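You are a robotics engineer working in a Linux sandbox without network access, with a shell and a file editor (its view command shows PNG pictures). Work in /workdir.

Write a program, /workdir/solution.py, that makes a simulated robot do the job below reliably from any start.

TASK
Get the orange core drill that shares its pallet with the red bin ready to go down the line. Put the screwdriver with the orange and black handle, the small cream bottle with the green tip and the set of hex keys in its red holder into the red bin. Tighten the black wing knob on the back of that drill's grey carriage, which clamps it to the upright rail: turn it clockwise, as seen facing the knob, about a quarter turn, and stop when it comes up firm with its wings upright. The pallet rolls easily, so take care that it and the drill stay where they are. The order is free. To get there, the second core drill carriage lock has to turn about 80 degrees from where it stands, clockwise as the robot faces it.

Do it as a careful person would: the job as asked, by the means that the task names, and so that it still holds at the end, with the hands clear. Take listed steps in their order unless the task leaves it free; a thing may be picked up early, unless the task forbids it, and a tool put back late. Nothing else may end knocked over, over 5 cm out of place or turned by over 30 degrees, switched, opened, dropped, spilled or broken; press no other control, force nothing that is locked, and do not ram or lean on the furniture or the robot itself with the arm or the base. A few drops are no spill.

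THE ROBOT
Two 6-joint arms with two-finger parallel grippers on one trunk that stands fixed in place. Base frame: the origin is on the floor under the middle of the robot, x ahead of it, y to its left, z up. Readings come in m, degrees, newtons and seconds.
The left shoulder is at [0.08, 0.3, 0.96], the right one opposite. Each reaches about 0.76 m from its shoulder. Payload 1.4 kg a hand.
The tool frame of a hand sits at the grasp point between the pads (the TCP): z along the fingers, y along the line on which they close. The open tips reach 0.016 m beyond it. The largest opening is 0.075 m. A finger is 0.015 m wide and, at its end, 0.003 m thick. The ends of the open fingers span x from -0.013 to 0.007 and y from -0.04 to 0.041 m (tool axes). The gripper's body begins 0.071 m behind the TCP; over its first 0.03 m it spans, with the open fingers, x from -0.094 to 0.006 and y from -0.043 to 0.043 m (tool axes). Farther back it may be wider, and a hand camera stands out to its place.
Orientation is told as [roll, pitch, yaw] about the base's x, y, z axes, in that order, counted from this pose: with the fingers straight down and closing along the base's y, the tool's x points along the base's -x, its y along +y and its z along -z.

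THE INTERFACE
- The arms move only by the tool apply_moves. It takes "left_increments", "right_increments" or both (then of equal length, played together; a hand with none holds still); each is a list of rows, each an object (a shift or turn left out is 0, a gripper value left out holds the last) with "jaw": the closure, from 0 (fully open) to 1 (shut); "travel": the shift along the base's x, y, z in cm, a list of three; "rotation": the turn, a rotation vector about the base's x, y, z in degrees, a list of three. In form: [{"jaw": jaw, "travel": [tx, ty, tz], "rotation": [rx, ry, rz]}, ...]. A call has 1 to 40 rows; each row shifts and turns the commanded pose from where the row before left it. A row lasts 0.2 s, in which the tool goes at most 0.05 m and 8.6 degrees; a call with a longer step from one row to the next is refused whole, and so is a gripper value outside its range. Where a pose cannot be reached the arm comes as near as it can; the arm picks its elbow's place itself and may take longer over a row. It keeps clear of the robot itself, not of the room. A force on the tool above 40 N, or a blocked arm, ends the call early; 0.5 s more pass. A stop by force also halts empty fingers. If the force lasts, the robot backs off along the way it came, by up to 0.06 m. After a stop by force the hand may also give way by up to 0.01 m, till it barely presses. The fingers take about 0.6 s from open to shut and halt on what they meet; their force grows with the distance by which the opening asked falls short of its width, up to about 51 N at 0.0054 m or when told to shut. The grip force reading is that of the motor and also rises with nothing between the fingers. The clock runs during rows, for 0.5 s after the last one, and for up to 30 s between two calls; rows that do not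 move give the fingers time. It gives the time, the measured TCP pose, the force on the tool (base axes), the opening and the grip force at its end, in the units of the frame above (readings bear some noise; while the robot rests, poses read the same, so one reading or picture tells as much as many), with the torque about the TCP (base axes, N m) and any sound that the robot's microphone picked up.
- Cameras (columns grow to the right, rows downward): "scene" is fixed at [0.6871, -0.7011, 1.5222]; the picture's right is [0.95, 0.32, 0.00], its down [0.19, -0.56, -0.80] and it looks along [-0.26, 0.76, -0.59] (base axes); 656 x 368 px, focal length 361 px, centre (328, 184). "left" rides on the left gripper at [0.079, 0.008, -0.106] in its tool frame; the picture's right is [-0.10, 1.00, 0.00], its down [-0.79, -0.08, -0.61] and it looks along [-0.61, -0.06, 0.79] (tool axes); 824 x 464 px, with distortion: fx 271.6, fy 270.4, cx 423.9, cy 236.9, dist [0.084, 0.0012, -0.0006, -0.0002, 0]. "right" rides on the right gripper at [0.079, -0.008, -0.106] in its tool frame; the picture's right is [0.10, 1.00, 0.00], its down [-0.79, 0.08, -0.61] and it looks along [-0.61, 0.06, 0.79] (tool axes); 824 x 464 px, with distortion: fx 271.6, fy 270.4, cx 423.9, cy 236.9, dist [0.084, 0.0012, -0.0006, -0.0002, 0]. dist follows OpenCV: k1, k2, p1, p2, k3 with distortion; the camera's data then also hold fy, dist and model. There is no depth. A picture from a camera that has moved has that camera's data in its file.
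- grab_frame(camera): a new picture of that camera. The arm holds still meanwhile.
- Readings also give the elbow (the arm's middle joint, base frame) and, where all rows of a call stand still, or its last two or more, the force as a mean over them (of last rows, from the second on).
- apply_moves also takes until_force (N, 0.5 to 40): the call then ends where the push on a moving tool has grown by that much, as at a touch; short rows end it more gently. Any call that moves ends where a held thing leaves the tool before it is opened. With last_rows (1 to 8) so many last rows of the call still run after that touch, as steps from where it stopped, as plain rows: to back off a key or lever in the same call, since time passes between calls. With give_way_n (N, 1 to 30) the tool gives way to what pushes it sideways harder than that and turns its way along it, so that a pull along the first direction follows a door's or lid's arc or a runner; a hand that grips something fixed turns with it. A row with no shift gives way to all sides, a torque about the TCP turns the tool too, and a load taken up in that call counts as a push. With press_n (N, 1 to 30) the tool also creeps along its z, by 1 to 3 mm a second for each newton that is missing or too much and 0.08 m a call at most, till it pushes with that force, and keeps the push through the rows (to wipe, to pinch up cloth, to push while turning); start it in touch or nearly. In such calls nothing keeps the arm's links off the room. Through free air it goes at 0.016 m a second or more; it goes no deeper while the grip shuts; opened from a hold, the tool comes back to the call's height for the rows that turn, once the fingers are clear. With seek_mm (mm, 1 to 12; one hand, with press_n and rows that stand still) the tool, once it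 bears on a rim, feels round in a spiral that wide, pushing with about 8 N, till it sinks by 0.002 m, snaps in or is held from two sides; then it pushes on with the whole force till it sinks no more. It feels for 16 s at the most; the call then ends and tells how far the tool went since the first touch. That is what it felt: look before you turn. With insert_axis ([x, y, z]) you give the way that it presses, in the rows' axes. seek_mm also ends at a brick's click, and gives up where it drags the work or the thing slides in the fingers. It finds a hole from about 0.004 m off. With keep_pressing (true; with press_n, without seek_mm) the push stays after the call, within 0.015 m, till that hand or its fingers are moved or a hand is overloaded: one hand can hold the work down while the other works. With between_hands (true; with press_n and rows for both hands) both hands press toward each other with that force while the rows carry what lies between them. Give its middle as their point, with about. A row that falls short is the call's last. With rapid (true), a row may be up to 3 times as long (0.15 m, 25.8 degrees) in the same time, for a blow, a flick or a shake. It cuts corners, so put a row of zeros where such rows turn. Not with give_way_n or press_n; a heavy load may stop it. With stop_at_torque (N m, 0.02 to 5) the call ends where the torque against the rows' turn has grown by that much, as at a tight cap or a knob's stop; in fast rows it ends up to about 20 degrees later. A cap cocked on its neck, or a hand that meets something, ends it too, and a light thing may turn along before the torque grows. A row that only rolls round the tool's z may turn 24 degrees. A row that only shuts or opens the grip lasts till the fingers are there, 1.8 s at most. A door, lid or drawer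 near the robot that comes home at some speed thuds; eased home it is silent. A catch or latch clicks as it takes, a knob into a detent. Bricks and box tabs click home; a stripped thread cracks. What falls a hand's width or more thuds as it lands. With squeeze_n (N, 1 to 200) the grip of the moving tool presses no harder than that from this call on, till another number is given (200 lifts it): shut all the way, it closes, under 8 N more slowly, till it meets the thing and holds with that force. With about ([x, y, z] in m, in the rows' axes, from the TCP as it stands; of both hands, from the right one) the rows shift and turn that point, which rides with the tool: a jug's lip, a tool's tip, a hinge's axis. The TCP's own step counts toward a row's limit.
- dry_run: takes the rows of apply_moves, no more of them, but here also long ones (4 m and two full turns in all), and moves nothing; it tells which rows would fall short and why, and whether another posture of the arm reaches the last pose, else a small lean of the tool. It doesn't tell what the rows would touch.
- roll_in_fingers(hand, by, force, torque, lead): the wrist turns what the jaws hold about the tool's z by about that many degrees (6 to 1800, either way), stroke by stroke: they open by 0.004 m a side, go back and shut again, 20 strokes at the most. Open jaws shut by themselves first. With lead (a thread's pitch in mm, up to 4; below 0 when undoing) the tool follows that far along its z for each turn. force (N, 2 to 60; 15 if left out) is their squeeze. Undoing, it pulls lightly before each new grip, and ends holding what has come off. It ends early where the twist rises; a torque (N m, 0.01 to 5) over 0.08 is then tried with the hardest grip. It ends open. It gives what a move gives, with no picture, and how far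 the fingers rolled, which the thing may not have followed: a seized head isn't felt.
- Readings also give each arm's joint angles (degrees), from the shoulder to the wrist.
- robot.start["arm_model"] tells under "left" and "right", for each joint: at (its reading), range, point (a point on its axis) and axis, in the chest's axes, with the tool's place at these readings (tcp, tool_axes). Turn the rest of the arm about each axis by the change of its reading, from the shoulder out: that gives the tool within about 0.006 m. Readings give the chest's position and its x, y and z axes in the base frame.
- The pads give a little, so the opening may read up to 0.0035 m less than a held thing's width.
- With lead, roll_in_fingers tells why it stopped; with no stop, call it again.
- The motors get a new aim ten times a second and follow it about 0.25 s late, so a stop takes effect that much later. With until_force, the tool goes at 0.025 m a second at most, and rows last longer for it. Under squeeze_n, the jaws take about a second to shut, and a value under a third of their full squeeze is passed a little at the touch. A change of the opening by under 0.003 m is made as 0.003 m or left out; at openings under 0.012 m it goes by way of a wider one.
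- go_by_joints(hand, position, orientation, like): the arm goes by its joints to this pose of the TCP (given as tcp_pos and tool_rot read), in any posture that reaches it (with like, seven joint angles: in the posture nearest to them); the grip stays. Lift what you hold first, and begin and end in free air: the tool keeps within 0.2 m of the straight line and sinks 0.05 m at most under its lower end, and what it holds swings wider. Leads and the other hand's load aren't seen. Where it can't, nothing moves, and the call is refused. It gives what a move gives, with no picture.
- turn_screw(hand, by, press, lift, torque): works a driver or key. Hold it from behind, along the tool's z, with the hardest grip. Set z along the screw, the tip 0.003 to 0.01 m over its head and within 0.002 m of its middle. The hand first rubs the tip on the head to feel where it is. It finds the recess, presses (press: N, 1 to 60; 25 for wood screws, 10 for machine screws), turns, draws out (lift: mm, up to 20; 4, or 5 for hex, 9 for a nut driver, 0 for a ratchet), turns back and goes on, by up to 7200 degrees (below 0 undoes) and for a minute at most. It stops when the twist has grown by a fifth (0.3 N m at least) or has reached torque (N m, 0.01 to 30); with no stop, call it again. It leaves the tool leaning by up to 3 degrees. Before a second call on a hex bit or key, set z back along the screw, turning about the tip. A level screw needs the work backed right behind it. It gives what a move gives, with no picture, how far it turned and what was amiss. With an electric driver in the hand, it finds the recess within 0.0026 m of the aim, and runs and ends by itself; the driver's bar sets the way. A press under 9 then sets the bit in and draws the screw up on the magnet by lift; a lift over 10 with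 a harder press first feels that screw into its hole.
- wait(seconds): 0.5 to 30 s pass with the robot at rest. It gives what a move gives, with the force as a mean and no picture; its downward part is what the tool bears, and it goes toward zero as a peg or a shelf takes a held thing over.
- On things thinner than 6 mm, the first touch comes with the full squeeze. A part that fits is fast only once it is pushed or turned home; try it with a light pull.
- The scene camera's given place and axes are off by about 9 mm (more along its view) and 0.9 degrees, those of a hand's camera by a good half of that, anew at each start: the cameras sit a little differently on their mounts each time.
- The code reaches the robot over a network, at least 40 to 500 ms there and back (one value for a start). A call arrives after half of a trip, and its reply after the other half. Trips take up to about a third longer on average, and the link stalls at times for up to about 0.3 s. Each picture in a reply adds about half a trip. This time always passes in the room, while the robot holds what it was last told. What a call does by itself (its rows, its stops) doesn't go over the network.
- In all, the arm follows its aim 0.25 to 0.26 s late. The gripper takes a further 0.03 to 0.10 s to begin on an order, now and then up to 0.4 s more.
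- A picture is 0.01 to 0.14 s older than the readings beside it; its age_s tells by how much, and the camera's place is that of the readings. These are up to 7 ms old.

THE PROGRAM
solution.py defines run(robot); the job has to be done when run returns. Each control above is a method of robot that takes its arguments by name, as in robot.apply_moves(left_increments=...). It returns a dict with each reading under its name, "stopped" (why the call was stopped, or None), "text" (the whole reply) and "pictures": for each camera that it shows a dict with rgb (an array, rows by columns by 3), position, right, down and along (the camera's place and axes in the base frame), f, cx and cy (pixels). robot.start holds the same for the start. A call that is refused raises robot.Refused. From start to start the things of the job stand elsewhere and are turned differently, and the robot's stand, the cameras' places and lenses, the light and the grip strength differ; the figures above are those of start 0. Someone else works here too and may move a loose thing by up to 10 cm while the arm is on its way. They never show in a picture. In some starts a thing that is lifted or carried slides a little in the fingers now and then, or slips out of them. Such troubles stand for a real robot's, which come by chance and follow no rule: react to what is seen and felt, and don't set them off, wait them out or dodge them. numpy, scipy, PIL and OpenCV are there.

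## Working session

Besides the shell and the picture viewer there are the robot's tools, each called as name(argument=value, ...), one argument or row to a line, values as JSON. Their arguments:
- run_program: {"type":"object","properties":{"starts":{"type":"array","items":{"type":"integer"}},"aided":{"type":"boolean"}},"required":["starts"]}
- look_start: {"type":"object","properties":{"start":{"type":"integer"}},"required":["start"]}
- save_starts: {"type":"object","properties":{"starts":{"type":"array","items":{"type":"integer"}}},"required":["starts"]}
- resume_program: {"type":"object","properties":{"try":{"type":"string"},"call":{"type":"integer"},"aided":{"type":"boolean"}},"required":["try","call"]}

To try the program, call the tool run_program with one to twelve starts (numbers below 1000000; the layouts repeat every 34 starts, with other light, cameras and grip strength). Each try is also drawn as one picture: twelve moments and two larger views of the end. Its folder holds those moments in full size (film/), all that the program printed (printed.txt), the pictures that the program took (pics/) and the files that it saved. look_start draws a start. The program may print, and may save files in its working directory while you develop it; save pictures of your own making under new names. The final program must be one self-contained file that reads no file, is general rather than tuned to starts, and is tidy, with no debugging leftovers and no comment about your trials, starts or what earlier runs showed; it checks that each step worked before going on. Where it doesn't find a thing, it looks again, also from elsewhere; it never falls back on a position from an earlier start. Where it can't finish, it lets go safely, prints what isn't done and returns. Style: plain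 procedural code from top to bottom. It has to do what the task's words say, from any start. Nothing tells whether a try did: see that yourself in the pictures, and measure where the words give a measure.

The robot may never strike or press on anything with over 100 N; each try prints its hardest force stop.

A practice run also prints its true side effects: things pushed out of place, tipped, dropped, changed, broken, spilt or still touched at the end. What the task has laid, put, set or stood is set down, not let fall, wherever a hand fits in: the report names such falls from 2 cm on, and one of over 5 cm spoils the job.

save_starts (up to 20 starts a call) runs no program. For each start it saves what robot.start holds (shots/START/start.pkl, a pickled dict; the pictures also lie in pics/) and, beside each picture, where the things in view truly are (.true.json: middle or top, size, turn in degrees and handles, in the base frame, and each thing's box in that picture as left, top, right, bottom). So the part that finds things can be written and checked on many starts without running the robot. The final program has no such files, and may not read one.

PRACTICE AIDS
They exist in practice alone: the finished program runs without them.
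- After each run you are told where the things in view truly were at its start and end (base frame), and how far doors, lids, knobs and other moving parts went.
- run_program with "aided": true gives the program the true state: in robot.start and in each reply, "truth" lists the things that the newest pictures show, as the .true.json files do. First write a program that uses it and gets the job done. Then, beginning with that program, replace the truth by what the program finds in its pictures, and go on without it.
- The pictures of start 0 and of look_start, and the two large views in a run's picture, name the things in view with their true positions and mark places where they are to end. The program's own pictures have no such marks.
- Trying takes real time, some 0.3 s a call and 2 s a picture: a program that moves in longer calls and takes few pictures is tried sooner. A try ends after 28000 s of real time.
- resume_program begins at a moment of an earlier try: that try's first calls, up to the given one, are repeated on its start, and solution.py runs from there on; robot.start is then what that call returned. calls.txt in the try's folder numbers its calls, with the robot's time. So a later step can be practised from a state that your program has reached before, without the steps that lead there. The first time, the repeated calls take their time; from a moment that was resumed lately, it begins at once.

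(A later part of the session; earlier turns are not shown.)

```bash
cd /workdir; cat src/30_pictures.py src/50_moving.py
```

```text
# ---------------------------------------------------------------- pictures and calibration

STRIDE = 2
CELL = 0.002
MAT_GRID = np.stack(np.meshgrid(np.arange(0.3, 1.0, CELL), np.arange(-0.44, 0.4, CELL), MAT_Z,
                                indexing="ij"), -1)[:, :, 0]
PALM_CORNERS = np.array([[x, y, z] for x in (-0.09, 0.006) for y in (-0.045, 0.045) for z in (-0.06, -0.13)])
HUES = ((RED, -20, 11, 0.33, 0.14), (ORANGE, 11, 44, 0.27, 0.25), (YELLOW, 44, 72, 0.3, 0.45),
        (GREEN, 95, 149, 0.42, 0.16), (TEAL, 149, 185, 0.42, 0.2), (BLUE, 195, 240, 0.3, 0.5))


def blur(image, sigma):
    return cv2.GaussianBlur(image, (0, 0), sigma)


def grown(mask, by):
    return cv2.dilate(mask.astype(np.uint8), np.ones((2 * by + 1,) * 2, np.uint8)) > 0


def pixels(view, points):
    """The columns and rows at which points of the camera's frame show."""
    fx, fy, cx, cy, k1, k2, p1, p2 = view.lens
    depth = np.maximum(points[..., 2], 0.001)
    x, y = points[..., 0] / depth, points[..., 1] / depth
    r2 = np.minimum(x * x + y * y, 9)
    stretch = 1 + (k1 + k2 * r2) * r2 + 2 * p1 * y + 2 * p2 * x
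    return fx * (x * stretch + p2 * r2) + cx, fy * (y * stretch + p1 * r2) + cy


@cache
def ray_grid(lens, shape):
    """The directions in the camera's frame of every STRIDE-th pixel, as columns."""
    fx, fy, cx, cy, *distortion = lens
    grid = np.float32(np.mgrid[:shape[0]:STRIDE, :shape[1]:STRIDE][::-1].reshape(2, -1).T)
    flat = cv2.undistortPoints(grid[:, None], np.array([[fx, 0, cx], [0, fy, cy], [0, 0, 1]]), np.array(distortion))
    return np.float32([*flat[:, 0].T, np.ones(len(flat))])


def silhouette(view, pose, points):
    """The pixels covered by a convex body, given by its points and their frame in the camera's."""
    points = placed(pose, points)
    points = points[points[:, 2] > 0.3 * norm(points, axis=1)]
    mask = np.zeros(view.shape, np.uint8)
    if len(points):
        cv2.fillConvexPoly(mask, cv2.convexHull(np.int32(pixels(view, points)).T.copy()), 1)
    return mask > 0


def classify(rgb, mat_value):
    """Each pixel's colour; greys count by how much brighter they are than the mat."""
    hue, saturation, value = cv2.split(cv2.cvtColor(blur(rgb, 0.6), cv2.COLOR_RGB2HSV))
    colours = np.digitize(value, 1.4 * mat_value + np.array([0.06, 0.22])).astype(np.uint8)
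    for colour, first, last, least_saturation, least_value in HUES:
        colours[((hue - first) % 360 < last - first) & (saturation > least_saturation)
                & (value > least_value)] = colour
    return colours


def read_camera(picture):
    axes = Rotation.from_matrix(np.transpose([picture["right"], picture["down"], picture["along"]]))
    return frame(picture["position"], axes.as_matrix())


def add_view(job, hand, picture):
    """Keeps a picture: its colours, with the fingers masked, and the pixels that may be bare mat."""
    rgb, mount = np.float32(picture["rgb"]) / 255, job.mount[hand]
    view = SimpleNamespace(
        hand=hand, joints=joints_for(hand, NO_FLAWS, read_camera(picture) @ inv(mount)), play=np.zeros(6),
        lens=tuple(float(value) for value in (*map(picture.get, ("f", "fy", "cx", "cy")), *picture["dist"][:4])),
        shape=rgb.shape[:2], links=[])
    view.camera = camera_pose(job, view, np.r_[job.fit[hand], view.play])
    tool = inv(nudged(mount, job.flaws[hand][6:12]))
    parts = [*np.split(finger_points(job.opening[hand]), 2), PALM_CORNERS]
    fingers = grown(np.any([silhouette(view, tool, part) for part in parts], 0), 6 if job.calibrated else 14)
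    smooth = blur(rgb, 1)
    view.shade = np.log(smooth.mean(2) + 0.04)
    edges = np.hypot(cv2.Sobel(view.shade, -1, 1, 0), cv2.Sobel(view.shade, -1, 0, 1)) / 8
    colourful = np.ptp(smooth, axis=2) > 0.3 * (smooth.max(2) + 0.08)
    view.bare = ~grown(colourful | (edges > 0.09) | (smooth.mean(2) > 0.67) | fingers, 3)
    mat = view.bare & silhouette(view, inv(view.camera), MAT_GRID[50:250:5, ::5].reshape(-1, 3))
    colours = classify(rgb, np.median(smooth[mat].max(1)) if mat.sum() > 3000 else 0.2)
    view.colours = np.where(fingers, UNSEEN, colours)[::STRIDE, ::STRIDE].ravel()
    view.ways = ray_grid(view.lens, view.shape)
    job.views.append(view)
    return view


def camera_pose(job, view, fit):
    """Where a view's camera was, given its arm's flaws and its own play in units of their sizes."""
    flaws = fit[..., :18] * FLAW_SIZE
    tool = tool_pose(view.hand, flaws, view.joints + fit[..., 18:] * PLAY_SIZE)
    return tool @ nudged(job.mount[view.hand], flaws[..., 6:12])


def mat_texture(view):
    """The mat's mottling as seen from straight above."""
    columns, rows = np.float32(pixels(view, placed(inv(view.camera), MAT_GRID)))
    steep = unit(MAT_GRID - view.camera[:3, 3])[..., 2] < -0.3
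    valid = np.float32((cv2.remap(np.float32(view.bare), columns, rows, cv2.INTER_LINEAR) > 0.99) & steep)
    shade = cv2.remap(view.shade, columns, rows, cv2.INTER_LINEAR) * valid
    fine, coarse = (blur(shade, sigma) / (blur(valid, sigma) + 1e-6) for sigma in (1, 4))
    mottle = (fine - coarse) * valid
    mottle /= np.sqrt(blur(mottle**2, 6) / (blur(valid, 6) + 1e-6) + 0.004**2)
    return SimpleNamespace(mottle=np.clip(mottle, -2.5, 2.5), valid=valid, camera=view.camera)


def match_textures(one, other, reach, half=12):
    """The same spots of the mat in each of two cameras' frames, or None where too few agree."""
    side = 2 * half + 1
    shared = cv2.blur(one.valid * other.valid, (side, side))
    padded = np.pad(other.mottle, reach)
    pairs = []
    for i, j in np.argwhere(shared[half:-half:half, half:-half:half] > 0.6) * half:
        likeness = cv2.matchTemplate(padded[i:i + side + 2 * reach, j:j + side + 2 * reach],
                                     one.mottle[i:i + side, j:j + side], cv2.TM_CCORR)
        peak = np.array(np.unravel_index(likeness.argmax(), likeness.shape))
        if likeness.max() > 0.45 * side**2 * shared[i + half, j + half] and 0 < min(peak) <= max(peak) < 2 * reach:
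            before, after = (likeness[tuple(peak[:, None] + step * np.eye(2, dtype=int))] for step in (-1, 1))
            shift = peak - reach + (after - before) / (4 * likeness.max() - 2 * after - 2 * before + 1e-6)
            pairs.append(np.array([i, j]) + half + [0 * shift, shift])
    if len(pairs) < 10:
        return None
    pairs = np.stack(pairs, 1)
    agree = cv2.findHomography(pairs[0], pairs[1], cv2.RANSAC, 1.0)[1]
    if agree is None or agree.sum() < max(10, 0.3 * len(agree)):
        return None
    spots = MAT_GRID[0, 0] + np.pad(pairs[:, agree[:, 0] > 0] * CELL, ((0, 0), (0, 0), (0, 1)))
    return placed(inv(one.camera), spots[0]), placed(inv(other.camera), spots[1])


def link_view(job, index, reach, most):
    """Ties a view to the earlier ones that share most of the mat with it."""
    view = job.views[index]
    view.texture, view.links = mat_texture(view), []
    shared = [(other.texture.valid * view.texture.valid).sum() for other in job.views[:index]]
    for earlier in np.argsort(shared)[::-1][:most]:
        spots = match_textures(view.texture, job.views[earlier].texture, reach)
        if spots is not None:
            view.links.append((earlier, *spots))


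def on_mat(camera, directions):
    """Where a camera's rays meet the mat, and how that changes as the camera is nudged."""
    way = directions @ camera[:3, :3].T
    way = way * (MAT_Z - camera[2, 3]) / way[:, 2:]
    by_shift = np.eye(2, 3) - (way[:, :2] / way[:, 2:])[:, :, None] * Z
    return camera[:2, 3] + way[:, :2], np.concatenate([by_shift, np.cross(way[:, None], by_shift)], -1)


def calibrate(job, rounds):
    """Fits the arms' flaws and each view's play so that all views agree about the mat."""
    fit = np.concatenate([job.fit[hand] for hand in HANDS] + [view.play for view in job.views])
    slots = [np.r_[np.arange(18) + 18 * list(HANDS).index(view.hand), np.arange(6) + 36 + 6 * i]
             for i, view in enumerate(job.views)]
    for _ in range(rounds):
        cameras = np.array([camera_pose(job, view, fit[slot] + 0.01 * np.eye(25, 24, -1))
                            for view, slot in zip(job.views, slots)])
        slopes = difference(cameras[:, 1:], cameras[:, :1]) / 0.01
        curvature, gradient = np.eye(len(fit)), fit.copy()
        for a, view in enumerate(job.views):
            for b, spots_a, spots_b in view.links:
                (at_a, by_a), (at_b, by_b) = on_mat(cameras[a, 0], spots_a), on_mat(cameras[b, 0], spots_b)
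                error, slope = at_a - at_b, np.concatenate([by_a, -by_b], -1)
                # Errors count relative to the cameras' height, or the fit would shrink the scene.
                slope[:, :, [2, 8]] -= error[:, :, None] / (cameras[[a, b], 0, 2, 3] - MAT_Z).sum()
                size = norm(error, axis=1)
                weighted = slope * (0.15 / (max(0.001, np.median(size))**2 + size**2))[:, None, None]
                chain = np.zeros((12, len(fit)))
                chain[:6, slots[a]], chain[6:, slots[b]] = slopes[a].T, slopes[b].T
                curvature += chain.T @ np.tensordot(weighted, slope, ([0, 1], [0, 1])) @ chain
                gradient += np.tensordot(error, weighted) @ chain
        fit -= np.linalg.solve(curvature, gradient)
    for view, slot in zip(job.views, slots):
        job.fit[view.hand], view.play = fit[slot[:18]], fit[slot[18:]]
        job.flaws[view.hand] = job.fit[view.hand] * FLAW_SIZE + np.pad(view.play * PLAY_SIZE, (0, 12))
        view.camera = camera_pose(job, view, fit[slot])
# ---------------------------------------------------------------- moving and looking

# How far each joint stays behind its aim by friction, and the torque that turns it by a radian.
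FRICTION = np.array([0.28, 0.85, 0.4, 0.25, 0.35, 0.33]) * DEG
JOINT_STIFFNESS = np.array([80, 80, 80, 10, 10, 10])


class Setback(Exception):
    """A step didn't work; the job goes on from a fresh look."""


def read_tool(reply, hand):
    axes = Rotation.from_euler("xyz", reply[hand + "_tool_rot"], degrees=True).as_matrix()
    return frame(reply[hand + "_tcp_pos"], axes * [-1, 1, -1])


def note_readings(job, reply):
    for hand in HANDS:
        job.joints[hand] = joints_for(hand, NO_FLAWS, read_tool(reply, hand))
        job.opening[hand] = reply[hand + "_grip_width"]
    job.readings = reply
    if job.held:
        job.pose[job.held] = tool_now(job, job.holder) @ job.grip


def send(job, hand, rows, **options):
    """Runs rows on one arm; why they were stopped, or None."""
    try:
        reply = job.robot.apply_moves(**{hand + "_increments": rows}, **options)
    except job.robot.Refused as refusal:
        raise Setback(f"a move was refused: {refusal}") from refusal
    note_readings(job, reply)
    if reply["stopped"]:
        job.aim[hand], job.sag[hand] = job.joints[hand], np.zeros(6)
    if reply["stopped"] or "out of reach" in reply["text"]:
        job.unsure.add(hand)
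    return reply["stopped"]


def reset_aim(job, hand):
    """Makes an arm's present pose its aim, from which rows count; a stop leaves that aim unknown."""
    job.unsure.discard(hand)
    position, orientation, like = (list(job.readings[hand + key]) for key in ("_tcp_pos", "_tool_rot", "_joint angles"))
    with suppress(job.robot.Refused):
        reply = job.robot.go_by_joints(hand=hand, position=position, orientation=orientation, like=like)
        job.aim[hand], job.sag[hand] = joints_for(hand, NO_FLAWS, read_tool(job.readings, hand)), np.zeros(6)
        note_readings(job, reply)


def rows_along(hand, aims, pace):
    """Even rows along a line of joint aims, and the aim at the end of each."""
    dense = np.vstack([np.linspace(a, b, 12, endpoint=False) for a, b in zip(aims, aims[1:])] + [aims[-1]])
    tools = tool_pose(hand, NO_FLAWS, dense)
    steps = difference(tools[1:], tools[:-1])
    lengths = np.maximum(norm(steps[:, :3], axis=1) / 0.042, norm(steps[:, 3:], axis=1) / (7.5 * DEG))
    along = np.r_[0, np.cumsum(lengths + 1e-9)]
    marks = np.linspace(0, along[-1], int(along[-1] / pace) + 2)
    ends = np.transpose([np.interp(marks, along, joint) for joint in dense.T])
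    tools = tool_pose(hand, NO_FLAWS, ends)
    return [{"travel": (100 * step[:3]).tolist(), "rotation": (step[3:] / DEG).tolist()}
            for step in difference(tools[1:], tools[:-1])], ends[1:]


def sag(job, hand, joints):
    """How far the weight of what a hand carries turns each joint."""
    if hand != job.holder:
        return np.zeros(6)
    balance = job.grip @ frame(np.mean(THINGS[job.held].span) * X)
    heights = (tool_pose(hand, NO_FLAWS, joints + 0.001 * np.eye(7, 6, -1)) @ balance)[:, 2, 3]
    return THINGS[job.held].weight * (heights[0] - heights[1:]) / 0.001 / JOINT_STIFFNESS


def drive(job, hand, path, pace=1.0, friction=FRICTION, **options):
    """Leads an arm through joint waypoints, making up for friction and sag; why it was stopped, or None."""
    aims, last = [job.aim[hand]], job.joints[hand]
    lead = job.aim[hand] + job.sag[hand] - last
    for joints in path:
        lead = np.where(np.abs(joints - last) > 0.08 * DEG, friction * np.sign(joints - last), lead)
        job.sag[hand] = sag(job, hand, joints)
        aims += [last + lead - sag(job, hand, last), joints + lead - job.sag[hand]]
        last = joints
    rows, ends = rows_along(hand, aims, pace)
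    for first in range(0, len(rows), 39):
        job.aim[hand] = ends[first:first + 39][-1]
        stopped = send(job, hand, rows[first:first + 39] + [{}], **options)
        if stopped:
            return stopped
    return None


def move(job, hand, path, pace=1.0, friction=FRICTION):
    stopped = drive(job, hand, path, pace, friction)
    if stopped:
        raise Setback(f"the {hand} arm was stopped: {stopped}")


def line_to(job, hand, tool):
    """Joint waypoints that take the tool straight to a pose, as far as the joints allow."""
    start = tool_now(job, hand)
    step = difference(tool, start)
    shares = np.linspace(0, 1, int(norm(step[:3]) / 0.02 + norm(step[3:]) / 0.15) + 2)[1:]
    path = joints_for(hand, job.flaws[hand], nudged(start, np.outer(shares, step)))
    return np.clip(path, LOWEST - 2 * DEG, HIGHEST + DEG)


def glide(job, hand, tool, pace=0.4, corrections=0):
    """Moves the tool straight to a pose, and then makes up for what it falls short."""
    path = line_to(job, hand, tool)
    move(job, hand, path, pace)
    for _ in range(corrections):
        error = difference(tool, tool_now(job, hand))
        if norm(error[:3]) + 0.1 * norm(error[3:]) < 0.0022:
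            break
        lead = (job.aim[hand] + job.sag[hand] - job.joints[hand]) * np.sign(path[-1] - job.joints[hand])
        move(job, hand, path[-1:], pace, np.clip(lead, 0.8 * FRICTION, 1.8 * FRICTION))


def way_clearance(job, hand, joints, boxes):
    """How near the arm and what it holds come to the solids."""
    room = arm_clearance(job, hand, joints, job.opening[hand], boxes)
    if hand == job.holder:
        load = placed(tool_pose(hand, job.flaws[hand], joints) @ job.grip, OUTLINE[job.held])
        room = np.minimum(room, np.minimum(distance(load, boxes), load[..., 2] - MAT_Z).min(-1))
    return room


def travel(job, hand, goal):
    """Takes an arm to these joints by the shortest of some ways that keep well clear of everything."""
    if hand in job.unsure:
        reset_aim(job, hand)
    start, boxes = job.joints[hand], obstacles(job, hand) + [WHERE_THINGS_MAY_BE] * bool(job.lost - {"knob"})
    if np.abs(goal - start).max() < 1.5 * DEG:
        return
    ends = way_clearance(job, hand, np.array([start, goal]), boxes)
    bends = np.array([start + (goal - start) * share for share in (1 / 3, 2 / 3)])
    best, spread = None, np.array([15, 15, 15, 15, 12, 20]) * DEG
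    for count in (1, 120, 120, 120, 120):
        detours = rng.normal(size=(count, 2, 6)) * 0.7 + rng.normal(size=(count, 1, 6)) * 0.7
        detours *= spread * rng.random((count, 1, 1)) * (np.arange(count) > 0)[:, None, None]
        vias = np.clip(bends + detours, LOWEST + 3 * DEG, HIGHEST - 3 * DEG)
        corners = np.concatenate([np.tile(start, (count, 1, 1)), vias, np.tile(goal, (count, 1, 1))], 1)
        joints = np.linspace(corners[:, :-1], corners[:, 1:], 10, axis=2)
        lengths = norm(np.diff(corners, axis=1) * [1, 1, 1, 0.6, 0.5, 0.3], axis=2)
        room = way_clearance(job, hand, joints, boxes)
        costs = (lengths * (1 + np.mean((np.maximum(0.04 - room, 0) / 0.01)**2, 2))).sum(1)
        costs += 1e3 * np.maximum(min(0.015, ends.min() - 0.001) - room.min((1, 2)), 0)
        best = costs.argmin()
        bends = vias[best]
        if room[best].min() > 0.04:
            break
    if room[best].min() < min(0.004, ends.min() - 0.004):
        raise Setback(f"the {hand} arm has no clear way")
    move(job, hand, [*bends, goal], 0.8 if job.held else 1.0)


def park(job, hand):
    travel(job, hand, mirrored(hand, PARKED))


def set_opening(job, hand, opening, squeeze=200):
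    if opening == 0 or abs(opening - job.opening[hand]) > 0.003:
        send(job, hand, [{"jaw": float(np.clip(1 - opening / FULL_OPENING, 0, 1))}], squeeze_n=squeeze)


def snap(job, hand):
    view = add_view(job, hand, job.robot.grab_frame(camera=hand)["pictures"][hand])
    job.joints[hand] = view.joints
    return view


def look(job, hand):
    """Takes a picture, and brings the calibration and all loose things up to date with it."""
    view = snap(job, hand)
    link_view(job, len(job.views) - 1, 8, 6)
    calibrate(job, 2)
    if job.held:
        job.pose[job.held] = tool_now(job, job.holder) @ job.grip
        follow(job, job.held, view)
        job.grip = inv(tool_now(job, job.holder)) @ job.pose[job.held]
    contents = {name: inv(job.pose["bin"]) @ job.pose[name] for name in TO_PUT_AWAY if in_bin(job, name)}
    for name in ("bin", *TO_PUT_AWAY[::-1]):
        if name in contents:
            job.pose[name] = job.pose["bin"] @ contents[name]
        if name in job.lost:
            search(job, name, [view], 200)
        elif name != job.held:
            follow(job, name, view)
    return view
```

```bash
cd /workdir; cat src/40_planning.py; cat dev/hook.py dev/load.py dev/sum.py dev/cls.py dev/near.py
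```

```text
# ---------------------------------------------------------------- choosing grips and spots

# A grip and a spot are each made from six choices between -1 and 1, and rated by a cost: about 1
# for each margin that is just ample, and UNUSABLE or more where one is too small.
UNUSABLE = 100
RELAY_COST = 2.5
HOVER = 0.09
RELEASE_GAP = 0.006
TRUNK = (frame([0.02, 0, 0.87]), (0.12, 0.42, 0.04), False)
WHERE_THINGS_MAY_BE = (frame([0.65, 0, MAT_Z]), (0.3, 0.5, 0.125), False)
WHERE_DRILLS_MAY_BE = (frame([0.86, 0, 1.1]), (0.3, 1.0, 0.5), False)
# The part of the pallet that things may be put on, about the drill's origin.
FREE_MIDDLE, FREE_HALF = np.array([-0.04, -0.01]), np.array([0.22, 0.3])


def other_hand(hand):
    return "left" if hand == "right" else "right"


def tool_now(job, hand):
    return tool_pose(hand, job.flaws[hand], job.joints[hand])


def obstacles(job, hand, without=(), into_bin=False):
    """The solids that a hand has to keep clear of; the other arm counts as parked."""
    other = other_hand(hand)
    elbow, _, tool = arm_frames(other, job.flaws[other], mirrored(other, PARKED))
    boxes = [TRUNK, (tool @ frame([-0.01, 0, -0.125]), (0.125, 0.055, 0.145), False),
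             (elbow @ frame([-0.04, 0, 0.12], STANDING), (0.19, 0.06, 0.06), True)]
    for name in job.pose.keys() - job.lost - {job.held, *without}:
        if name != "bin":
            boxes += solids(name, job.pose[name])
        else:
            boxes += solids(name, job.pose[name])[1:] if into_bin else [(job.pose[name], BIN_SIZE / 2, False)]
    return boxes + [WHERE_DRILLS_MAY_BE] * ("drill" in job.lost)


def tightness(margin, ample, least):
    return np.where(margin > least, (ample / np.maximum(margin, least))**2, UNUSABLE + 20 * (least - margin) / ample)


def joint_cost(joints):
    margin = np.minimum(joints - LOWEST, HIGHEST - joints) * [1, 1, 0.35, 1, 1, 1]
    return tightness(margin.min(-1), 7 * DEG, 2.5 * DEG)


def arm_clearance(job, hand, joints, opening, boxes):
    """How near the arm comes to the solids or the mat; the fingers may come close to the mat."""
    points = arm_points(hand, job.flaws[hand], joints, opening)
    over_mat = points[..., 2] - MAT_Z + np.where(ARM_RADII > 0, -0.004, 0.012)
    return (np.minimum(distance(points, boxes), over_mat) - ARM_RADII).min(-1)


def raised(tool, height):
    """The tool lifted, at first in the plane of its pads so that they slide off what is between them."""
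    across = tool[..., :3, 1]
    return frame(Z * height - across * across[..., 2:] * np.minimum(height, 0.03)) @ tool


def visit_cost(job, hand, tools, openings, boxes, cost, tries):
    """The given costs plus that of coming down to each tool pose; only the most hopeful are tried."""
    low = joints_for(hand, job.flaws[hand], tools)
    high = joints_for(hand, job.flaws[hand], raised(tools, HOVER))
    cost = cost + np.maximum(joint_cost(low), joint_cost(high))
    tried = np.argsort(cost + rng.uniform(0, 4, len(cost)))[:tries]
    room = np.minimum(arm_clearance(job, hand, low[tried], openings[tried], boxes),
                      arm_clearance(job, hand, high[tried], openings[tried], boxes) - 0.006)
    short = norm((tool_pose(hand, job.flaws[hand], low[tried]) - tools[tried])[:, :3, 3], axis=1)
    total = np.full(len(cost), np.inf)
    total[tried] = cost[tried] + tightness(room, 0.008, 0.002) + short / 0.0003
    return total


def any_choices(count):
    return rng.uniform(-1, 1, (count, 6))


def subset(options, index):
    return SimpleNamespace(**{key: values[index] for key, values in vars(options).items()})


def fittest(options, count):
    return subset(options, np.argsort(options.cost + rng.uniform(0, 2, len(options.cost)))[:count])


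def polish(rate, choices, costs, generations=14):
    """The cheapest row of choices that breeding from the best of these comes to, and its cost."""
    for _ in range(generations):
        best = np.argsort(costs)[:20]
        parents = choices[rng.choice(best, (3, 120))]
        noise = rng.normal(size=parents[0].shape) * (rng.random(parents[0].shape) < 0.4)
        children = np.clip(parents[0] + (parents[1] - parents[2]) * rng.uniform(-1, 0.7, (120, 1)).clip(0)
                           + noise * 0.3 * 0.05**rng.random((120, 1)), -1, 1)
        choices, costs = np.r_[choices[best], children], np.r_[costs[best], rate(children)]
    return choices[[costs.argmin()]], costs.min()


def seated(name, in_hand):
    """Where a thing lies in the tool's frame once the shutting fingers have squared and centred it."""
    axis = in_hand[..., :3, 0]
    along = -(in_hand[..., :3, 3] * axis).sum(-1, keepdims=True)
    pinched = (in_hand[..., :3, 3] + along * axis) * [1, 0, 1]
    square = unit(axis * [1, 0, 1])
    axes = swing(axis, square) @ in_hand[..., :3, :3]
    if name == "hex keys":
        roll = np.arctan2(axes[..., 1, 2], axes[..., 1, 1])
        axes = axes @ about(X, (roll + np.pi / 4) % (np.pi / 2) - np.pi / 4)
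    return frame(pinched - along * square, axes)


def make_grips(name, pose, choices):
    """Ways to grip a thing that lies so: its pose in the tool's frame, its width and the opening."""
    along, tilt, side, skew, lean, gap = choices.T
    axis, standing = pose[:3, 0], pose[2, 0] > 0.7
    along, tilt = np.interp(along, (-1, 1), THINGS[name].span), (10 + 62 * tilt) * DEG
    skew, lean = DEG * np.array([45 * skew**3, 30 * lean**3]) * (not standing)
    heading = heading_of(pose)
    axes = (about(Z, np.pi * side if standing else heading + np.pi * (side > 0) + skew)
            @ about(X, lean) @ about(Y, np.pi - tilt))
    low, high = extent(name, (swing(axis, Z) if standing else about(Z, -heading)) @ pose[:3, :3])
    width = np.full(len(choices), high[1] - low[1])
    opening = np.minimum(width + 0.026 + 0.013 * gap, FULL_OPENING)
    tools = frame(pose[:3, 3] + np.outer(along, axis) + 0.003 * axes[..., 0], axes)
    rise = np.maximum(underside(name, pose) + 0.003 - placed(tools, finger_points(opening))[..., 2].min(-1), 0)
    tools, own = raised(tools, rise[:, None]), solids(name, pose)
    room = np.minimum(distance(placed(tools, finger_points(opening)), own).min(-1),
                      (distance(placed(tools, PALM[:, :3]), own) - PALM[:, 3]).min(-1))
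    awry = (skew / (14 * DEG))**2 + (lean / THINGS[name].lean)**2
    cost = tightness(room, 0.007, 0.003) + awry + (rise / 0.009)**4 + (tilt / (80 * DEG))**2 + choices[:, 0]**2
    return SimpleNamespace(choices=choices, grip=inv(tools) @ pose, width=width, opening=opening, awry=awry, cost=cost)


def make_picks(job, hand, name, choices, without=()):
    """Grips on a thing where it lies, with the cost of taking it so included."""
    pose = job.pose[name]
    grips, boxes = make_grips(name, pose, choices), obstacles(job, hand, [name, *without], over_bin(job, pose))
    grips.cost = visit_cost(job, hand, pose @ inv(grips.grip), grips.opening, boxes, grips.cost, 1000)
    return grips


def make_spots(job, name, goal, choices):
    """Poses in which to let a thing go, in the bin or on the pallet, at rest or very near it."""
    yaw, pitch, roll, drop = choices[:, 2:].T
    lying = goal.rest[2, 0] < 0.7
    tipped = about(Y, 20 * DEG * pitch**3 * lying) @ about(X, 25 * DEG * roll**3 * lying)
    axes = about(Z, 1.1 * np.pi * yaw) @ tipped @ goal.rest
    low, high = extent(name, axes)
    height = 0.0015 - low[:, 2] + 0.035 * np.maximum(drop, 0)**2 * (lying and goal.into_bin)
    slack = (BIN_ROOM if goal.into_bin else FREE_HALF) - (high - low)[:, :2] / 2
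    off = choices[:, :2] * np.maximum(slack - 0.004, 0)
    floor = (job.pose["bin"] @ frame((BIN_WALL - BIN_SIZE[2] / 2) * Z) if goal.into_bin
             else job.pose["drill"] @ frame([*FREE_MIDDLE, 0]))
    poses = floor @ frame(np.c_[off - (high + low)[:, :2] / 2, height], axes)
    fall = height + extent(name, goal.rest)[0][2]
    cost = (fall / 0.009)**2 + 8 * (fall > 0.017) + (name == "bottle" and lying) * 6
    if goal.into_bin:
        cost += tightness((slack - np.abs(off)).min(-1), 0.009, 0.002)
        for other in set(TO_PUT_AWAY) - job.lost - {name}:
            # A lying thing may come to rest on another.
            sunk = frame(-0.009 * Z * lying) @ job.pose[other]
            cost += tightness(gap_between(name, poses, other, sunk), 0.005, 0.001) if over_bin(job, sunk) else 0
    else:
        room = distance(placed(poses, OUTLINE[name]), obstacles(job, "left", [name])).min(-1)
        cost += tightness(room, 0.02, 0.01) + (fall / 0.006)**2 + goal.outlook(poses)
    return SimpleNamespace(choices=choices, pose=poses, cost=cost)


def gap_between(name, poses, other, its_pose):
    return np.minimum(distance(placed(poses, OUTLINE[name]), solids(other, its_pose)).min(-1),
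                      distance(placed(inv(poses) @ its_pose, OUTLINE[other]), solids(name, frame())).min(-1))


def move_cost(job, hand, name, goal, grips, spots, tries=1500):
    """The cost of each grip and spot, and of setting the thing down so."""
    cost = grips.cost + spots.cost + 3 * goal.into_bin * grips.awry
    return visit_cost(job, hand, spots.pose @ inv(seated(name, grips.grip)), grips.width + 2 * RELEASE_GAP,
                      obstacles(job, hand, [name], goal.into_bin), cost, tries)


def pairs_of(grips, spots, count=12000):
    return rng.integers(len(grips.cost), size=count), rng.integers(len(spots.cost), size=count)


def best_move(job, name, picks, goal):
    """The cheapest hand, grip and spot that get a thing to a goal."""
    plans, spots = [], fittest(make_spots(job, name, goal, any_choices(4000)), 800)
    for hand, grips in picks.items():
        i, j = pairs_of(grips, spots)
        choices, cost = polish(
            lambda rows: move_cost(job, hand, name, goal, make_picks(job, hand, name, rows[:, :6]),
                                   make_spots(job, name, goal, rows[:, 6:])),
            np.c_[grips.choices[i], spots.choices[j]], move_cost(job, hand, name, goal, subset(grips, i), subset(spots, j)))
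        grip = subset(make_grips(name, job.pose[name], choices[:, :6]), 0)
        plans.append(SimpleNamespace(
            name=name, hand=hand, goal=goal, grip=grip.grip, width=grip.width, opening=grip.opening, cost=cost,
            choices=choices[0, 6:], spot=make_spots(job, name, goal, choices[:, 6:]).pose[0], blocked=[]))
    return cheapest(plans)


def cheapest(plans):
    return min(plans, key=lambda plan: plan.cost, default=SimpleNamespace(cost=np.inf))


def possible_picks(job, name, without=()):
    """For each hand that can take a thing, its best grips."""
    picks = {}
    for hand in HANDS:
        grips = make_picks(job, hand, name, any_choices(4000), without)
        if grips.cost.min() > 12:
            choices, _ = polish(lambda rows: make_picks(job, hand, name, rows, without).cost,
                                grips.choices, grips.cost, 30)
            noise = 0.1 * any_choices(600) * np.linspace(0, 1, 600)[:, None]
            grips = make_picks(job, hand, name, np.clip(choices + noise, -1, 1), without)
        if grips.cost.min() < UNUSABLE:
            picks[hand] = fittest(grips, min(400, (grips.cost < UNUSABLE).sum()))
    return picks


def resting(name, pose):
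    """The ways to set a thing down that now lies so: its axes, with its length along x or upright."""
    axes = about(Z, -heading_of(pose)) @ pose[:3, :3]
    flat = max(about(X, np.arange(4) * np.pi / 2), key=lambda rest: (rest * axes).sum())
    if name != "hex keys":
        flat = swing(axes[:, 0], X) @ axes
    return [STANDING] * (name == "bottle") + [flat] * int(axes[2, 0] < 0.7)


def bin_goal(rest):
    return SimpleNamespace(into_bin=True, rest=rest)


def pallet_goal(rest, outlook=lambda poses: 0):
    """A place on the pallet; the outlook is the cost of going on from each pose."""
    return SimpleNamespace(into_bin=False, rest=rest, outlook=outlook)


def relay_goal(job, name, rest):
    """A place on the pallet from which the thing is easy to get into the bin, or else nearer to it."""
    inside = fittest(make_spots(job, name, bin_goal(rest), any_choices(4000)), 800)
    spots = fittest(make_spots(job, name, pallet_goal(rest), any_choices(1500) * [1, 1, 1, 0, 0, 0]), 500)
    onward = np.full(len(spots.cost), np.inf)
    for hand in HANDS:
        grips = fittest(make_grips(name, frame(axes=rest), any_choices(1500)), 800)
        i, j = pairs_of(grips, inside)
        grips = subset(grips, i)
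        grips.cost = move_cost(job, hand, name, bin_goal(rest), grips, subset(inside, j))
        grips = fittest(grips, 40)
        i, j = pairs_of(grips, spots)
        np.minimum.at(onward, j, visit_cost(job, hand, spots.pose[j] @ inv(grips.grip)[i], grips.opening[i],
                                            obstacles(job, hand, [name]), grips.cost[i], 3000))

    def outlook(poses):
        off = sum((((poses[:, None] - spots.pose)[..., :2, column] / scale)**2).sum(-1)
                  for column, scale in ((0, 0.2), (3, 0.025)))
        return np.minimum((0.7 * onward + off).min(1), 30 + 50 * norm(poses[:, :2, 3] - job.pose["bin"][:2, 3], axis=1))
    return pallet_goal(rest, outlook)


def aside_goal(job, name, away_from):
    """A place on the pallet well away from another thing, and toward the bin."""
    def outlook(poses):
        apart = distance(poses[:, :3, 3], solids(away_from, job.pose[away_from]))
        near_bin = distance(poses[:, :3, 3], solids("bin", job.pose["bin"]))
        return tightness(apart, 0.12, 0.06) + tightness(near_bin, 0.05, 0.02) + 5 * near_bin
    return pallet_goal(resting(name, job.pose[name])[0], outlook)


def plan_toward_bin(job, name, picks):
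    """The best way to put a thing into the bin, or else to a spot from which that can be done."""
    rests = resting(name, job.pose[name])
    direct = cheapest([best_move(job, name, picks, bin_goal(rest)) for rest in rests])
    reluctance = RELAY_COST * (1 + 2 * job.relays[name])
    if direct.cost < 7 + reluctance or not picks:
        return direct
    relay = best_move(job, name, picks, relay_goal(job, name, rests[0]))
    return relay if relay.cost + reluctance < direct.cost else direct


def ease_of(picks):
    return min([grips.cost.min() for grips in picks.values()], default=UNUSABLE)


def plan_next(job, to_do):
    """The next thing to move, and how. The long screwdriver goes in first and the tall bottle last."""
    for name in [] if job.lost & {"bin", "drill"} else to_do:
        picks = possible_picks(job, name)
        for other in to_do if ease_of(picks) > 8 else ():
            if other != name and job.relays[other] < 3 and ease_of(possible_picks(job, name, [other])) < ease_of(picks) - 5:
                aside = best_move(job, other, possible_picks(job, other), aside_goal(job, other, name))
                if aside.cost < min(ease_of(picks) + 3, 25):
                    return aside
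        plan = plan_toward_bin(job, name, picks)
        if plan.cost < UNUSABLE:
            return plan
    return None


def refit_spot(job, plan):
    """Fits the plan's spot anew to how the thing now lies in the fingers; whether it is usable."""
    boxes = obstacles(job, plan.hand, [plan.name], plan.goal.into_bin)

    def rate(rows):
        spots = make_spots(job, plan.name, plan.goal, rows)
        change = difference(spots.pose, plan.spot)
        cost = spots.cost + np.minimum((norm(change[:, :3], axis=1) / 0.03)**2 + (norm(change[:, 3:], axis=1) / 0.4)**2, 5)
        for spot in plan.blocked:
            cost += 8 * (norm((spots.pose - spot)[:, :2, 3], axis=1) < 0.025)
        return visit_cost(job, plan.hand, spots.pose @ inv(job.grip), np.full(len(rows), plan.width + 2 * RELEASE_GAP),
                          boxes, cost, 600)
    choices = np.r_[[plan.choices], any_choices(2500)]
    choices, plan.cost = polish(rate, choices, rate(choices))
    plan.choices, plan.spot = choices[0], make_spots(job, plan.name, plan.goal, choices).pose[0]
    return plan.cost < UNUSABLE


# ================================================================ DEV HOOK
import pickle, time, traceback, copy
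_L = open('log.txt', 'w'); _T0 = time.time(); _TR = {}; _J = [None]; _RGB = []; _NOW = [0]
np.set_printoptions(precision=1, suppress=True, linewidth=200)
_NAMES = {'hex key set': 'hex keys', 'threadlock bottle': 'bottle', 'cross screwdriver': 'screwdriver', 'parts bin': 'bin', 'second core drill carriage lock': 'knob'}
def _log(*a): print(f'[{_NOW[0]:5.0f}]', *a, file=_L, flush=True)
class _Robot:
    def __init__(s, r): s.r = r; s.start = r.start; s.Refused = r.Refused; s.n = 0; s._truth(r.start)
    def _truth(s, rep):
        _NOW[0] = rep.get('time_s', _NOW[0]) or _NOW[0]
        for t in rep.get('truth') or []:
            n = _NAMES.get(t['name'])
            if n:
                old = _TR.get(n); _TR[n] = t
                if old and n != getattr(_J[0], 'held', None) and (norm(np.subtract(old['centre'], t['centre'])) > 0.0025 or abs(old.get('now', 0) - t.get('now', 0)) > 0.5):
                    _log('   TRUTH moved', n, np.subtract(t['centre'], old['centre']) * 1000, 'tilt', t.get('tilt'), t.get('now', ''))
    def __getattr__(s, k):
        def f(**kw):
            rep = getattr(s.r, k)(**kw); s.n += 1; s._truth(rep); s.last = rep
            if rep.get('stopped'): _log('   STOPPED', rep['stopped'])
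            snd = [l for l in rep.get('text', '').split('\n') if 'sound' in l.lower() or 'heard' in l.lower()]
            if snd: _log('   ', snd)
            if k == 'grab_frame': _RGB.append(next(iter(rep['pictures'].values()))['rgb'])
            return rep
        return f
def _err(job, n):
    p = job.pose.get(n)
    if p is None or n in job.lost: return f'{n[:4]} LOST'
    yaw = np.degrees(np.arctan2(p[1, 0], p[0, 0])); t = _TR.get(n)
    if n == 'knob': yaw = np.degrees(np.arctan2(p[2, 1], p[1, 1]))
    if t is None: return f'{n[:4]} @{p[0,3]*1e3:.0f},{p[1,3]*1e3:.0f},{p[2,3]*1e3:.0f} {yaw:.0f}'
    e = (p[:3, 3] - t['centre']) * 1000
    a = yaw - (t['now'] - 90) if n == 'knob' else (yaw - t['yaw'] - 90 * (n == 'bin') + 90) % 180 - 90
    return f'{n[:4]} {e[0]:.0f},{e[1]:.0f},{e[2]:.0f}' + (f' {a:.1f}' if abs(p[2, 0]) < .7 else '')
def _overlay(job,view,rgb):
    im=cv2.cvtColor(rgb,cv2.COLOR_RGB2BGR); eye=view.camera[:3,3]; ways=np.float32(view.camera[:3,:3])@ray_grid(view.lens,view.shape); D=np.full(ways.shape[1],np.inf); L=np.zeros(len(D),int)
    for k,(n,p) in enumerate(job.pose.items()):
        if n in job.lost: continue
        d,pt=cast([q for q in THINGS[n].parts if q.paint!=PLAIN],p,eye,ways); L=np.where(d<D,pt.astype(int)+20*k,L); D=np.minimum(d,D)
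    L=np.where(view.colours==UNSEEN,-1,L).reshape(232,412); e=np.zeros(L.shape,bool); e[:-1]|=L[:-1]!=L[1:]; e[:,:-1]|=L[:,:-1]!=L[:,1:]
    r,c=np.nonzero(e); im[2*r+1,2*c+1]=im[2*r,2*c+1]=im[2*r+1,2*c]=(255,255,0)
    return im
def _wrap(name, after=None, before=None):
    f = globals()[name]
    def g(*a, **k):
        if before: before(*a, **k)
        r = f(*a, **k)
        if after: after(r, *a, **k)
        return r
    globals()[name] = g
def _state(job): return ' | '.join(_err(job, n) for n in THINGS if n != 'drill')
def _after_look(view, job, hand, *a):
    i = len(job.views) - 1
    _log(f'look {i} {hand} links {len(view.links)} play {np.abs(view.play).max():.1f}:', _state(job), f'grip {job.grip[:3,3]*1000}' if job.held else '')
    cv2.imwrite(f'look{i:03d}.jpg', _overlay(job, view, _RGB[-1]), [1, 88])
def _after_survey(r, job):
    _log('survey', [len(v.links) for v in job.views], _state(job), 'drill yaw', np.degrees(job.pose['drill'][1, 0]).round(1) if 'drill' in job.pose else None)
    for h in HANDS: _log('  fit', h, job.fit[h])
    cv2.imwrite('survey.jpg', np.vstack([np.hstack([_overlay(job, job.views[i + 2], _RGB[i]) for i in row]) for row in ((1, 4), (5, 8), (11, 12))]), [1, 85])
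def _after_plan(p, job, *a):
    if p is None: return _log('PLAN none')
    tool = p.spot @ inv(p.grip)
    _log(f'PLAN call {job.robot.n} {p.name} {p.hand} bin={p.goal.into_bin} cost {p.cost:.1f} tilt {np.degrees(np.arctan2(-tool[2,0],-tool[2,2])):.0f} open {p.opening*1000:.0f} spot', p.spot[:3, 3] * 1000, f'drop {(p.spot[2,3]+extent(p.name,p.goal.rest)[0][2]-MAT_Z-.003*p.goal.into_bin)*1000:.0f}')
def _after_glide(r, job, hand, tool, *a, **k):
    e = difference(tool_now(job, hand), tool); _log('  glide', hand, tool[:3, 3] * 1000, 'err', e[:3] * 1000, f'{np.degrees(norm(e[3:])):.1f}', 'F', job.robot.last.get(hand + '_ft_force'), f'w {job.opening[hand]*1000:.1f}')
_wrap('begin', lambda job, *a: _J.__setitem__(0, job)); _wrap('look', _after_look); _wrap('survey', _after_survey)
_wrap('plan_next', _after_plan); _wrap('refit_spot', lambda r, job, p: _after_plan(p, job)); _wrap('glide', _after_glide)
_wrap('set_opening', lambda r, job, hand, o, *a: _log(f'  jaw {hand} {o*1000:.0f} -> {job.opening[hand]*1000:.1f}'))
_wrap('search', lambda r, job, n, views, *a: _log('  search', n, len(views), r) if job.calibrated and (r or len(views) > 1 or n not in job.lost) else None)
_wrap('recover', before=lambda job, s: _log('SETBACK call', job.robot.n, s))
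_SN = []; _DR = []
def _snapshot(job, name, view):
    _SN.append(dict(name=name, view=len(job.views) - 1, camera=view.camera.copy(), pose=copy.deepcopy(job.pose), lost=set(job.lost), held=job.held, holder=job.holder, joints=dict(job.joints), flaws=dict(job.flaws), truth=copy.deepcopy(_TR)))
def _snap_after(r, job, name, view): _SN[-1]['after'] = None if name in job.lost else job.pose[name].copy()
_wrap('follow', _snap_after, _snapshot)
_wrap('add_view', lambda v, job, hand, p: (setattr(v, 'opening', job.opening[hand]), setattr(v, 'read', p['position']), setattr(v, 'calibrated', job.calibrated), setattr(v, 'meta', {k: x for k, x in p.items() if k != 'rgb'}), cv2.imwrite(f'raw{len(job.views)-1:03d}.png', np.uint8(p['rgb'])[..., ::-1])))
_send = send
def send(job, hand, rows, **o):
    before = job.joints[hand]; aim = job.aim[hand]; r = _send(job, hand, rows, **o)
    _DR.append(dict(t=_NOW[0], hand=hand, before=before, aim=aim, joints=job.joints[hand], sag=job.sag[hand], held=job.held if job.holder == hand else None, grip=job.grip, rows=rows, stopped=r, F=job.robot.last.get(hand + '_ft_force'), M=job.robot.last.get(hand + '_torque'), text=job.robot.last['text']))
    return r
_wrap('look_at_knob', lambda r, job, hand: _log('  knob', _err(job, 'knob'), 'true', _TR.get('knob', {}).get('now')))
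_run = run
def run(robot):
    try:
        _run(_Robot(robot))
    except Exception:
        _log(traceback.format_exc()); print(traceback.format_exc()[-200:])
    job = _J[0]; _log('END', _state(job), f'real {time.time()-_T0:.0f} cpu {time.process_time():.0f} views {len(job.views)}')
    job.robot = None; job.snapshots = _SN; job.drives = _DR
    for v in job.views: v.texture = v.bare = v.shade = v.ways = v.colours = None
    import gzip; pickle.dump(job, gzip.open('job.pkl.gz', 'wb', 1))
import sys,time,glob,pickle,os; sys.path.insert(0,'/workdir/dev')
for f in sorted(glob.glob('/workdir/src/*.py')): exec(compile(open(f).read(),f,'exec'))
from truth import truth
from mont import mont
np.set_printoptions(precision=2,suppress=True,linewidth=170)
def true_poses(s):
    T=truth(s); P={}
    for n,k in (('bin','bin'),('bottle','bottle'),('hex keys','keys'),('screwdriver','driver')):
        t=T[k]; R=about(Z,(t['yaw']+90*(n=='bin'))*DEG); P[n]=frame(t['centre'],R@STANDING if n=='bottle' else R)
    k=T['knob']['centre']; P['drill']=frame([k[0],k[1],MAT_Z],about(Z,0.02)); return P
def perr(n,p,t):
    a=np.degrees(np.arctan2(p[1,0],p[0,0])-np.arctan2(t[1,0],t[0,0])); m=180 if n=='bin' else 360
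    return f"{n[:4]} {(p[:3,3]-t[:3,3])[0]*1000:.0f},{(p[:3,3]-t[:3,3])[1]*1000:.0f},"+(f"{(a+m/2)%m-m/2:.1f}" if n!='bottle' else f'up{p[2,0]:.1f}')
def overlay(job,view,rgb):
    im=cv2.cvtColor(rgb,cv2.COLOR_RGB2BGR); eye=view.camera[:3,3]; ways=np.float32(view.camera[:3,:3])@ray_grid(view.lens,view.shape); D=np.full(ways.shape[1],np.inf); L=np.zeros(len(D),int)
    for k,(n,p) in enumerate(job.pose.items()):
        if n in job.lost: continue
        d,pt=cast([q for q in THINGS[n].parts if q.paint!=PLAIN],p,eye,ways); L=np.where(d<D,pt.astype(int)+20*k,L); D=np.minimum(d,D)
    L=np.where(view.colours==UNSEEN,-1,L).reshape(232,412); e=np.zeros(L.shape,bool); e[:-1]|=L[:-1]!=L[1:]; e[:,:-1]|=L[:,:-1]!=L[:,1:]
    r,c=np.nonzero(e); im[2*r+1,2*c+1]=im[2*r,2*c+1]=im[2*r+1,2*c]=(255,255,0)
    return im
def load_job(run):
    import gzip,json
    job=pickle.load(gzip.open(f'/workdir/runs/{run}/job.pkl.gz')); files=sorted(glob.glob(f'/workdir/runs/{run}/pics/*_left.png')+glob.glob(f'/workdir/runs/{run}/pics/*_right.png'))
    pics=[dict(json.load(open(f[:-3]+'json')),rgb=cv2.imread(f)[...,::-1].copy()) for f in files]
    return job,pics
def load_run(run):
    """job with views rebuilt from the run's pictures, and their rgbs"""
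    job,pics=load_job(run); old=job.views; job.views=[]; rgbs=[]; op=dict(job.opening)
    for i,v in enumerate(old):
        p=dict(v.meta,rgb=cv2.imread(f'/workdir/runs/{run}/raw{i:03d}.png')[...,::-1].copy()) if hasattr(v,'meta') else min(pics,key=lambda p:norm(np.array(p['position'])-v.read)); job.opening[v.hand]=v.opening; job.calibrated=v.calibrated
        w=add_view(job,v.hand,p); w.camera=v.camera; w.play=v.play; w.links=v.links; w.opening=v.opening; w.real=norm(np.array(p['position'])-v.read)<2e-4; rgbs.append(p['rgb'])
    job.opening=op; return job,rgbs
def restore(job,sn):
    job.pose=dict(sn['pose']); job.lost=set(sn['lost']); job.held=sn['held']; job.holder=sn['holder']; job.joints=dict(sn['joints']); job.flaws=dict(sn['flaws']); v=job.views[sn['view']]; v.camera=sn['camera']; return v
import sys,glob,re
for d in sorted(glob.glob(f'/workdir/runs/{sys.argv[1]}_*')):
    L=open(d+'/log.txt').read().split('\n'); print('==',d.split('/')[-1])
    for i,l in enumerate(L):
        if re.search(r'SETBACK|STOPPED|Traceback|Error|thud|sound|heard',l): print(l[:170])
        m=re.search(r'TRUTH moved (?!knob)(\S+( keys)?) \[(.*?)\] tilt (\d+)',l)
        if m and (max(abs(float(x)) for x in m.group(3).split())>12 or m.group(1)=='bin'): print(l[:170])
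        m=re.search(r'glide.*err \[(.*?)\]',l)
        if m and max(abs(float(x)) for x in m.group(1).split())>9: print(l[:170])
        if 'END' in l: print(l[:190])
    print('   plans:',' | '.join(f'{m[0][:3]}{m[1][0]}{"B" if m[2]=="True" else "m"} c{m[3]} d{m[4]}' for m in re.findall(r'PLAN call \d+ (.*?) (left|right) bin=(\w+) cost (\S+).*drop (\S+)','\n'.join(L))))
import sys; sys.path.insert(0,'/workdir/dev')
from load import *
PAL=np.uint8([[0,0,0],[110,110,110],[255,255,255],[0,0,200],[0,140,255],[0,255,255],[0,200,0],[160,160,0],[255,80,0],[90,0,90]])
cache_={}
def panel(run,vi,name,after=True,half=110):
    if run not in cache_: cache_[run]=load_run(run)
    job,rgbs=cache_[run]; sn=[s for s in job.snapshots if s['view']==vi and s['name']==name][-1]; v=restore(job,sn)
    if after and sn['after'] is not None: job.pose[name]=sn['after']
    c,r=pixels(v,placed(inv(v.camera),job.pose[name][None,:3,3])); c=int(np.clip(c[0],half,824-half)); r=int(np.clip(r[0],half,464-half))
    ov=overlay(job,v,rgbs[vi]); cl=cv2.resize(PAL[v.colours].reshape(232,412,3),(824,464),interpolation=0)
    return np.vstack([cv2.resize(x[r-half:r+half,c-half:c+half],(330,330)) for x in (rgbs[vi][...,::-1],ov,cl)])
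if __name__=='__main__':
    cv2.imwrite('/workdir/out/a.png',np.hstack([panel(*a) for a in eval(sys.argv[1])]))
import sys; sys.path.insert(0,'/workdir/dev')
from load import *
import gzip
run,t0,t1=sys.argv[1],float(sys.argv[2]),float(sys.argv[3])
job=pickle.load(gzip.open(f'/workdir/runs/{run}/job.pkl.gz'))
names=['fing']*(2*len(FINGER))+[f'palm{np.round(p*1000).astype(int)}' for p in PALM]+['wrist']*3+['fore']*4
vi=int(sys.argv[4]); sn=[s for s in job.snapshots if s['view']==vi][-1]
job.pose=sn['pose']; job.lost=sn['lost']; job.flaws=sn['flaws']
for d in job.drives:
    if t0<=d['t']<=t1:
        h=d['hand']; pts=arm_points(h,job.flaws[h],d['joints'],0.06); o=[]
        for n in ('bin','drill','mat'):
            dist=(pts[:,2]-MAT_Z if n=='mat' else distance(pts,solids(n,job.pose[n])))-ARM_RADII
            k=dist.argmin(); o.append(f'{n} {dist[k]*1000:.0f} {names[k]}')
        T=tool_pose(h,job.flaws[h],d['joints'])
        print(f"{d['t']:.0f}",h,(T[:3,3]*1000).round(),'cam',(placed(T,PALM[-1:,:3])[0]*1000).round(),np.degrees(d['joints']).round(),'lag',np.degrees(d['aim']-d['joints']).round(1),d['F'],d['M'],'|',' | '.join(o))
```

```bash
cd /workdir; ls runs | tr '\n' ' '; head -30 runs/013_start5/log.txt | cut -c1-220
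```

```text
002_start1 004_start0 005_start0 006_start10 006_start12 006_start2 007_start15 007_start17 008_start0 008_start2 009_start12 009_start16 010_start12 010_start16 011_start10 011_start17 011_start2 011_start21 011_start30 011_start9 012_start9 013_start1 013_start17 013_start3 013_start4 013_start5 013_start6 013_start7 013_start9 [    6]   jaw left 0 -> 0.0
[   34]   jaw right 0 -> 0.0
[   56]   search bin 16 True
[   56]   search drill 16 True
[   56]   search knob 15 False
[   56]   search bottle 16 True
[   56]   search hex keys 16 True
[   56]   search screwdriver 16 True
[   56] survey [0, 0, 1, 3, 3, 5, 5, 6, 6, 6, 6, 7, 8, 8, 8, 8] bin -5,-8,0 0.2 | knob LOST | bott -7,-7,0 | hex  -6,-8,0 -1.3 | scre -11,-8,1 1.3 drill yaw -1.4
[   56]   fit left [ 1.   0.2  0.6  0.3  2.3 -0.3 -0.3 -0.3  0.2  0.3 -1.   0.   0.4  1.   0.3  0.5 -0.3  0.3]
[   56]   fit right [-0.7  0.1  0.9  0.1 -0.3 -0.5 -1.  -0.7  0.9  0.   0.3  0.1 -0.4 -1.   0.2 -0.1 -0.6 -0.3]
[   80] look 16 left links 6 play 0.7: bin -4,-6,0 0.6 | knob LOST | bott -7,-7,0 | hex  -6,-8,0 -1.3 | scre -11,-8,1 1.3 
[   82] look 17 left links 6 play 0.8: bin -4,-8,0 0.7 | knob LOST | bott -7,-8,0 | hex  -5,-8,0 -0.9 | scre -11,-8,1 1.6 
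[   82]   search knob 2 False
[   87] look 18 left links 6 play 0.5: bin -5,-8,0 0.7 | knob LOST | bott -6,-8,0 | hex  -5,-9,0 -1.6 | scre -11,-8,1 1.6 
[   87]   search knob 3 False
[   91] look 19 left links 6 play 1.4: bin -4,-9,0 -0.5 | knob LOST | bott -5,-8,0 | hex  -5,-8,0 -1.7 | scre -11,-9,1 3.0 
[   91]   search knob 4 False
[   98] look 20 left links 6 play 1.2: bin -7,-9,0 -0.3 | knob LOST | bott -7,-7,0 | hex  -6,-9,0 -1.7 | scre -10,-8,1 1.1 
[   98]   search knob 5 False
[  103] look 21 left links 6 play 1.3: bin -6,-8,0 -0.0 | knob LOST | bott -7,-7,0 | hex  -6,-8,0 -2.5 | scre -12,-8,1 -0.1 
[  103]   search knob 6 False
[  107] look 22 left links 6 play 1.3: bin -3,-10,0 -0.1 | knob LOST | bott -7,-7,0 | hex  -7,-9,0 -2.6 | scre -12,-8,1 -0.1 
[  107]   search knob 6 False
[  116] look 23 right links 6 play 0.8: bin -3,-10,0 -0.1 | knob LOST | bott -7,-7,0 | hex  -7,-8,0 -2.0 | scre -11,-8,1 2.4 
[  116]   search knob 7 False
[  119] look 24 right links 6 play 0.8: bin -4,-7,0 0.1 | knob LOST | bott -5,-6,0 | hex  -7,-8,0 -1.3 | scre -10,-8,1 2.8 
[  119]   search knob 8 False
[  124] look 25 right links 6 play 0.6: bin -3,-9,0 -0.0 | knob LOST | bott -6,-7,0 | hex  -5,-7,0 -0.9 | scre -10,-9,1 1.7 
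[  124]   search knob 9 False
```

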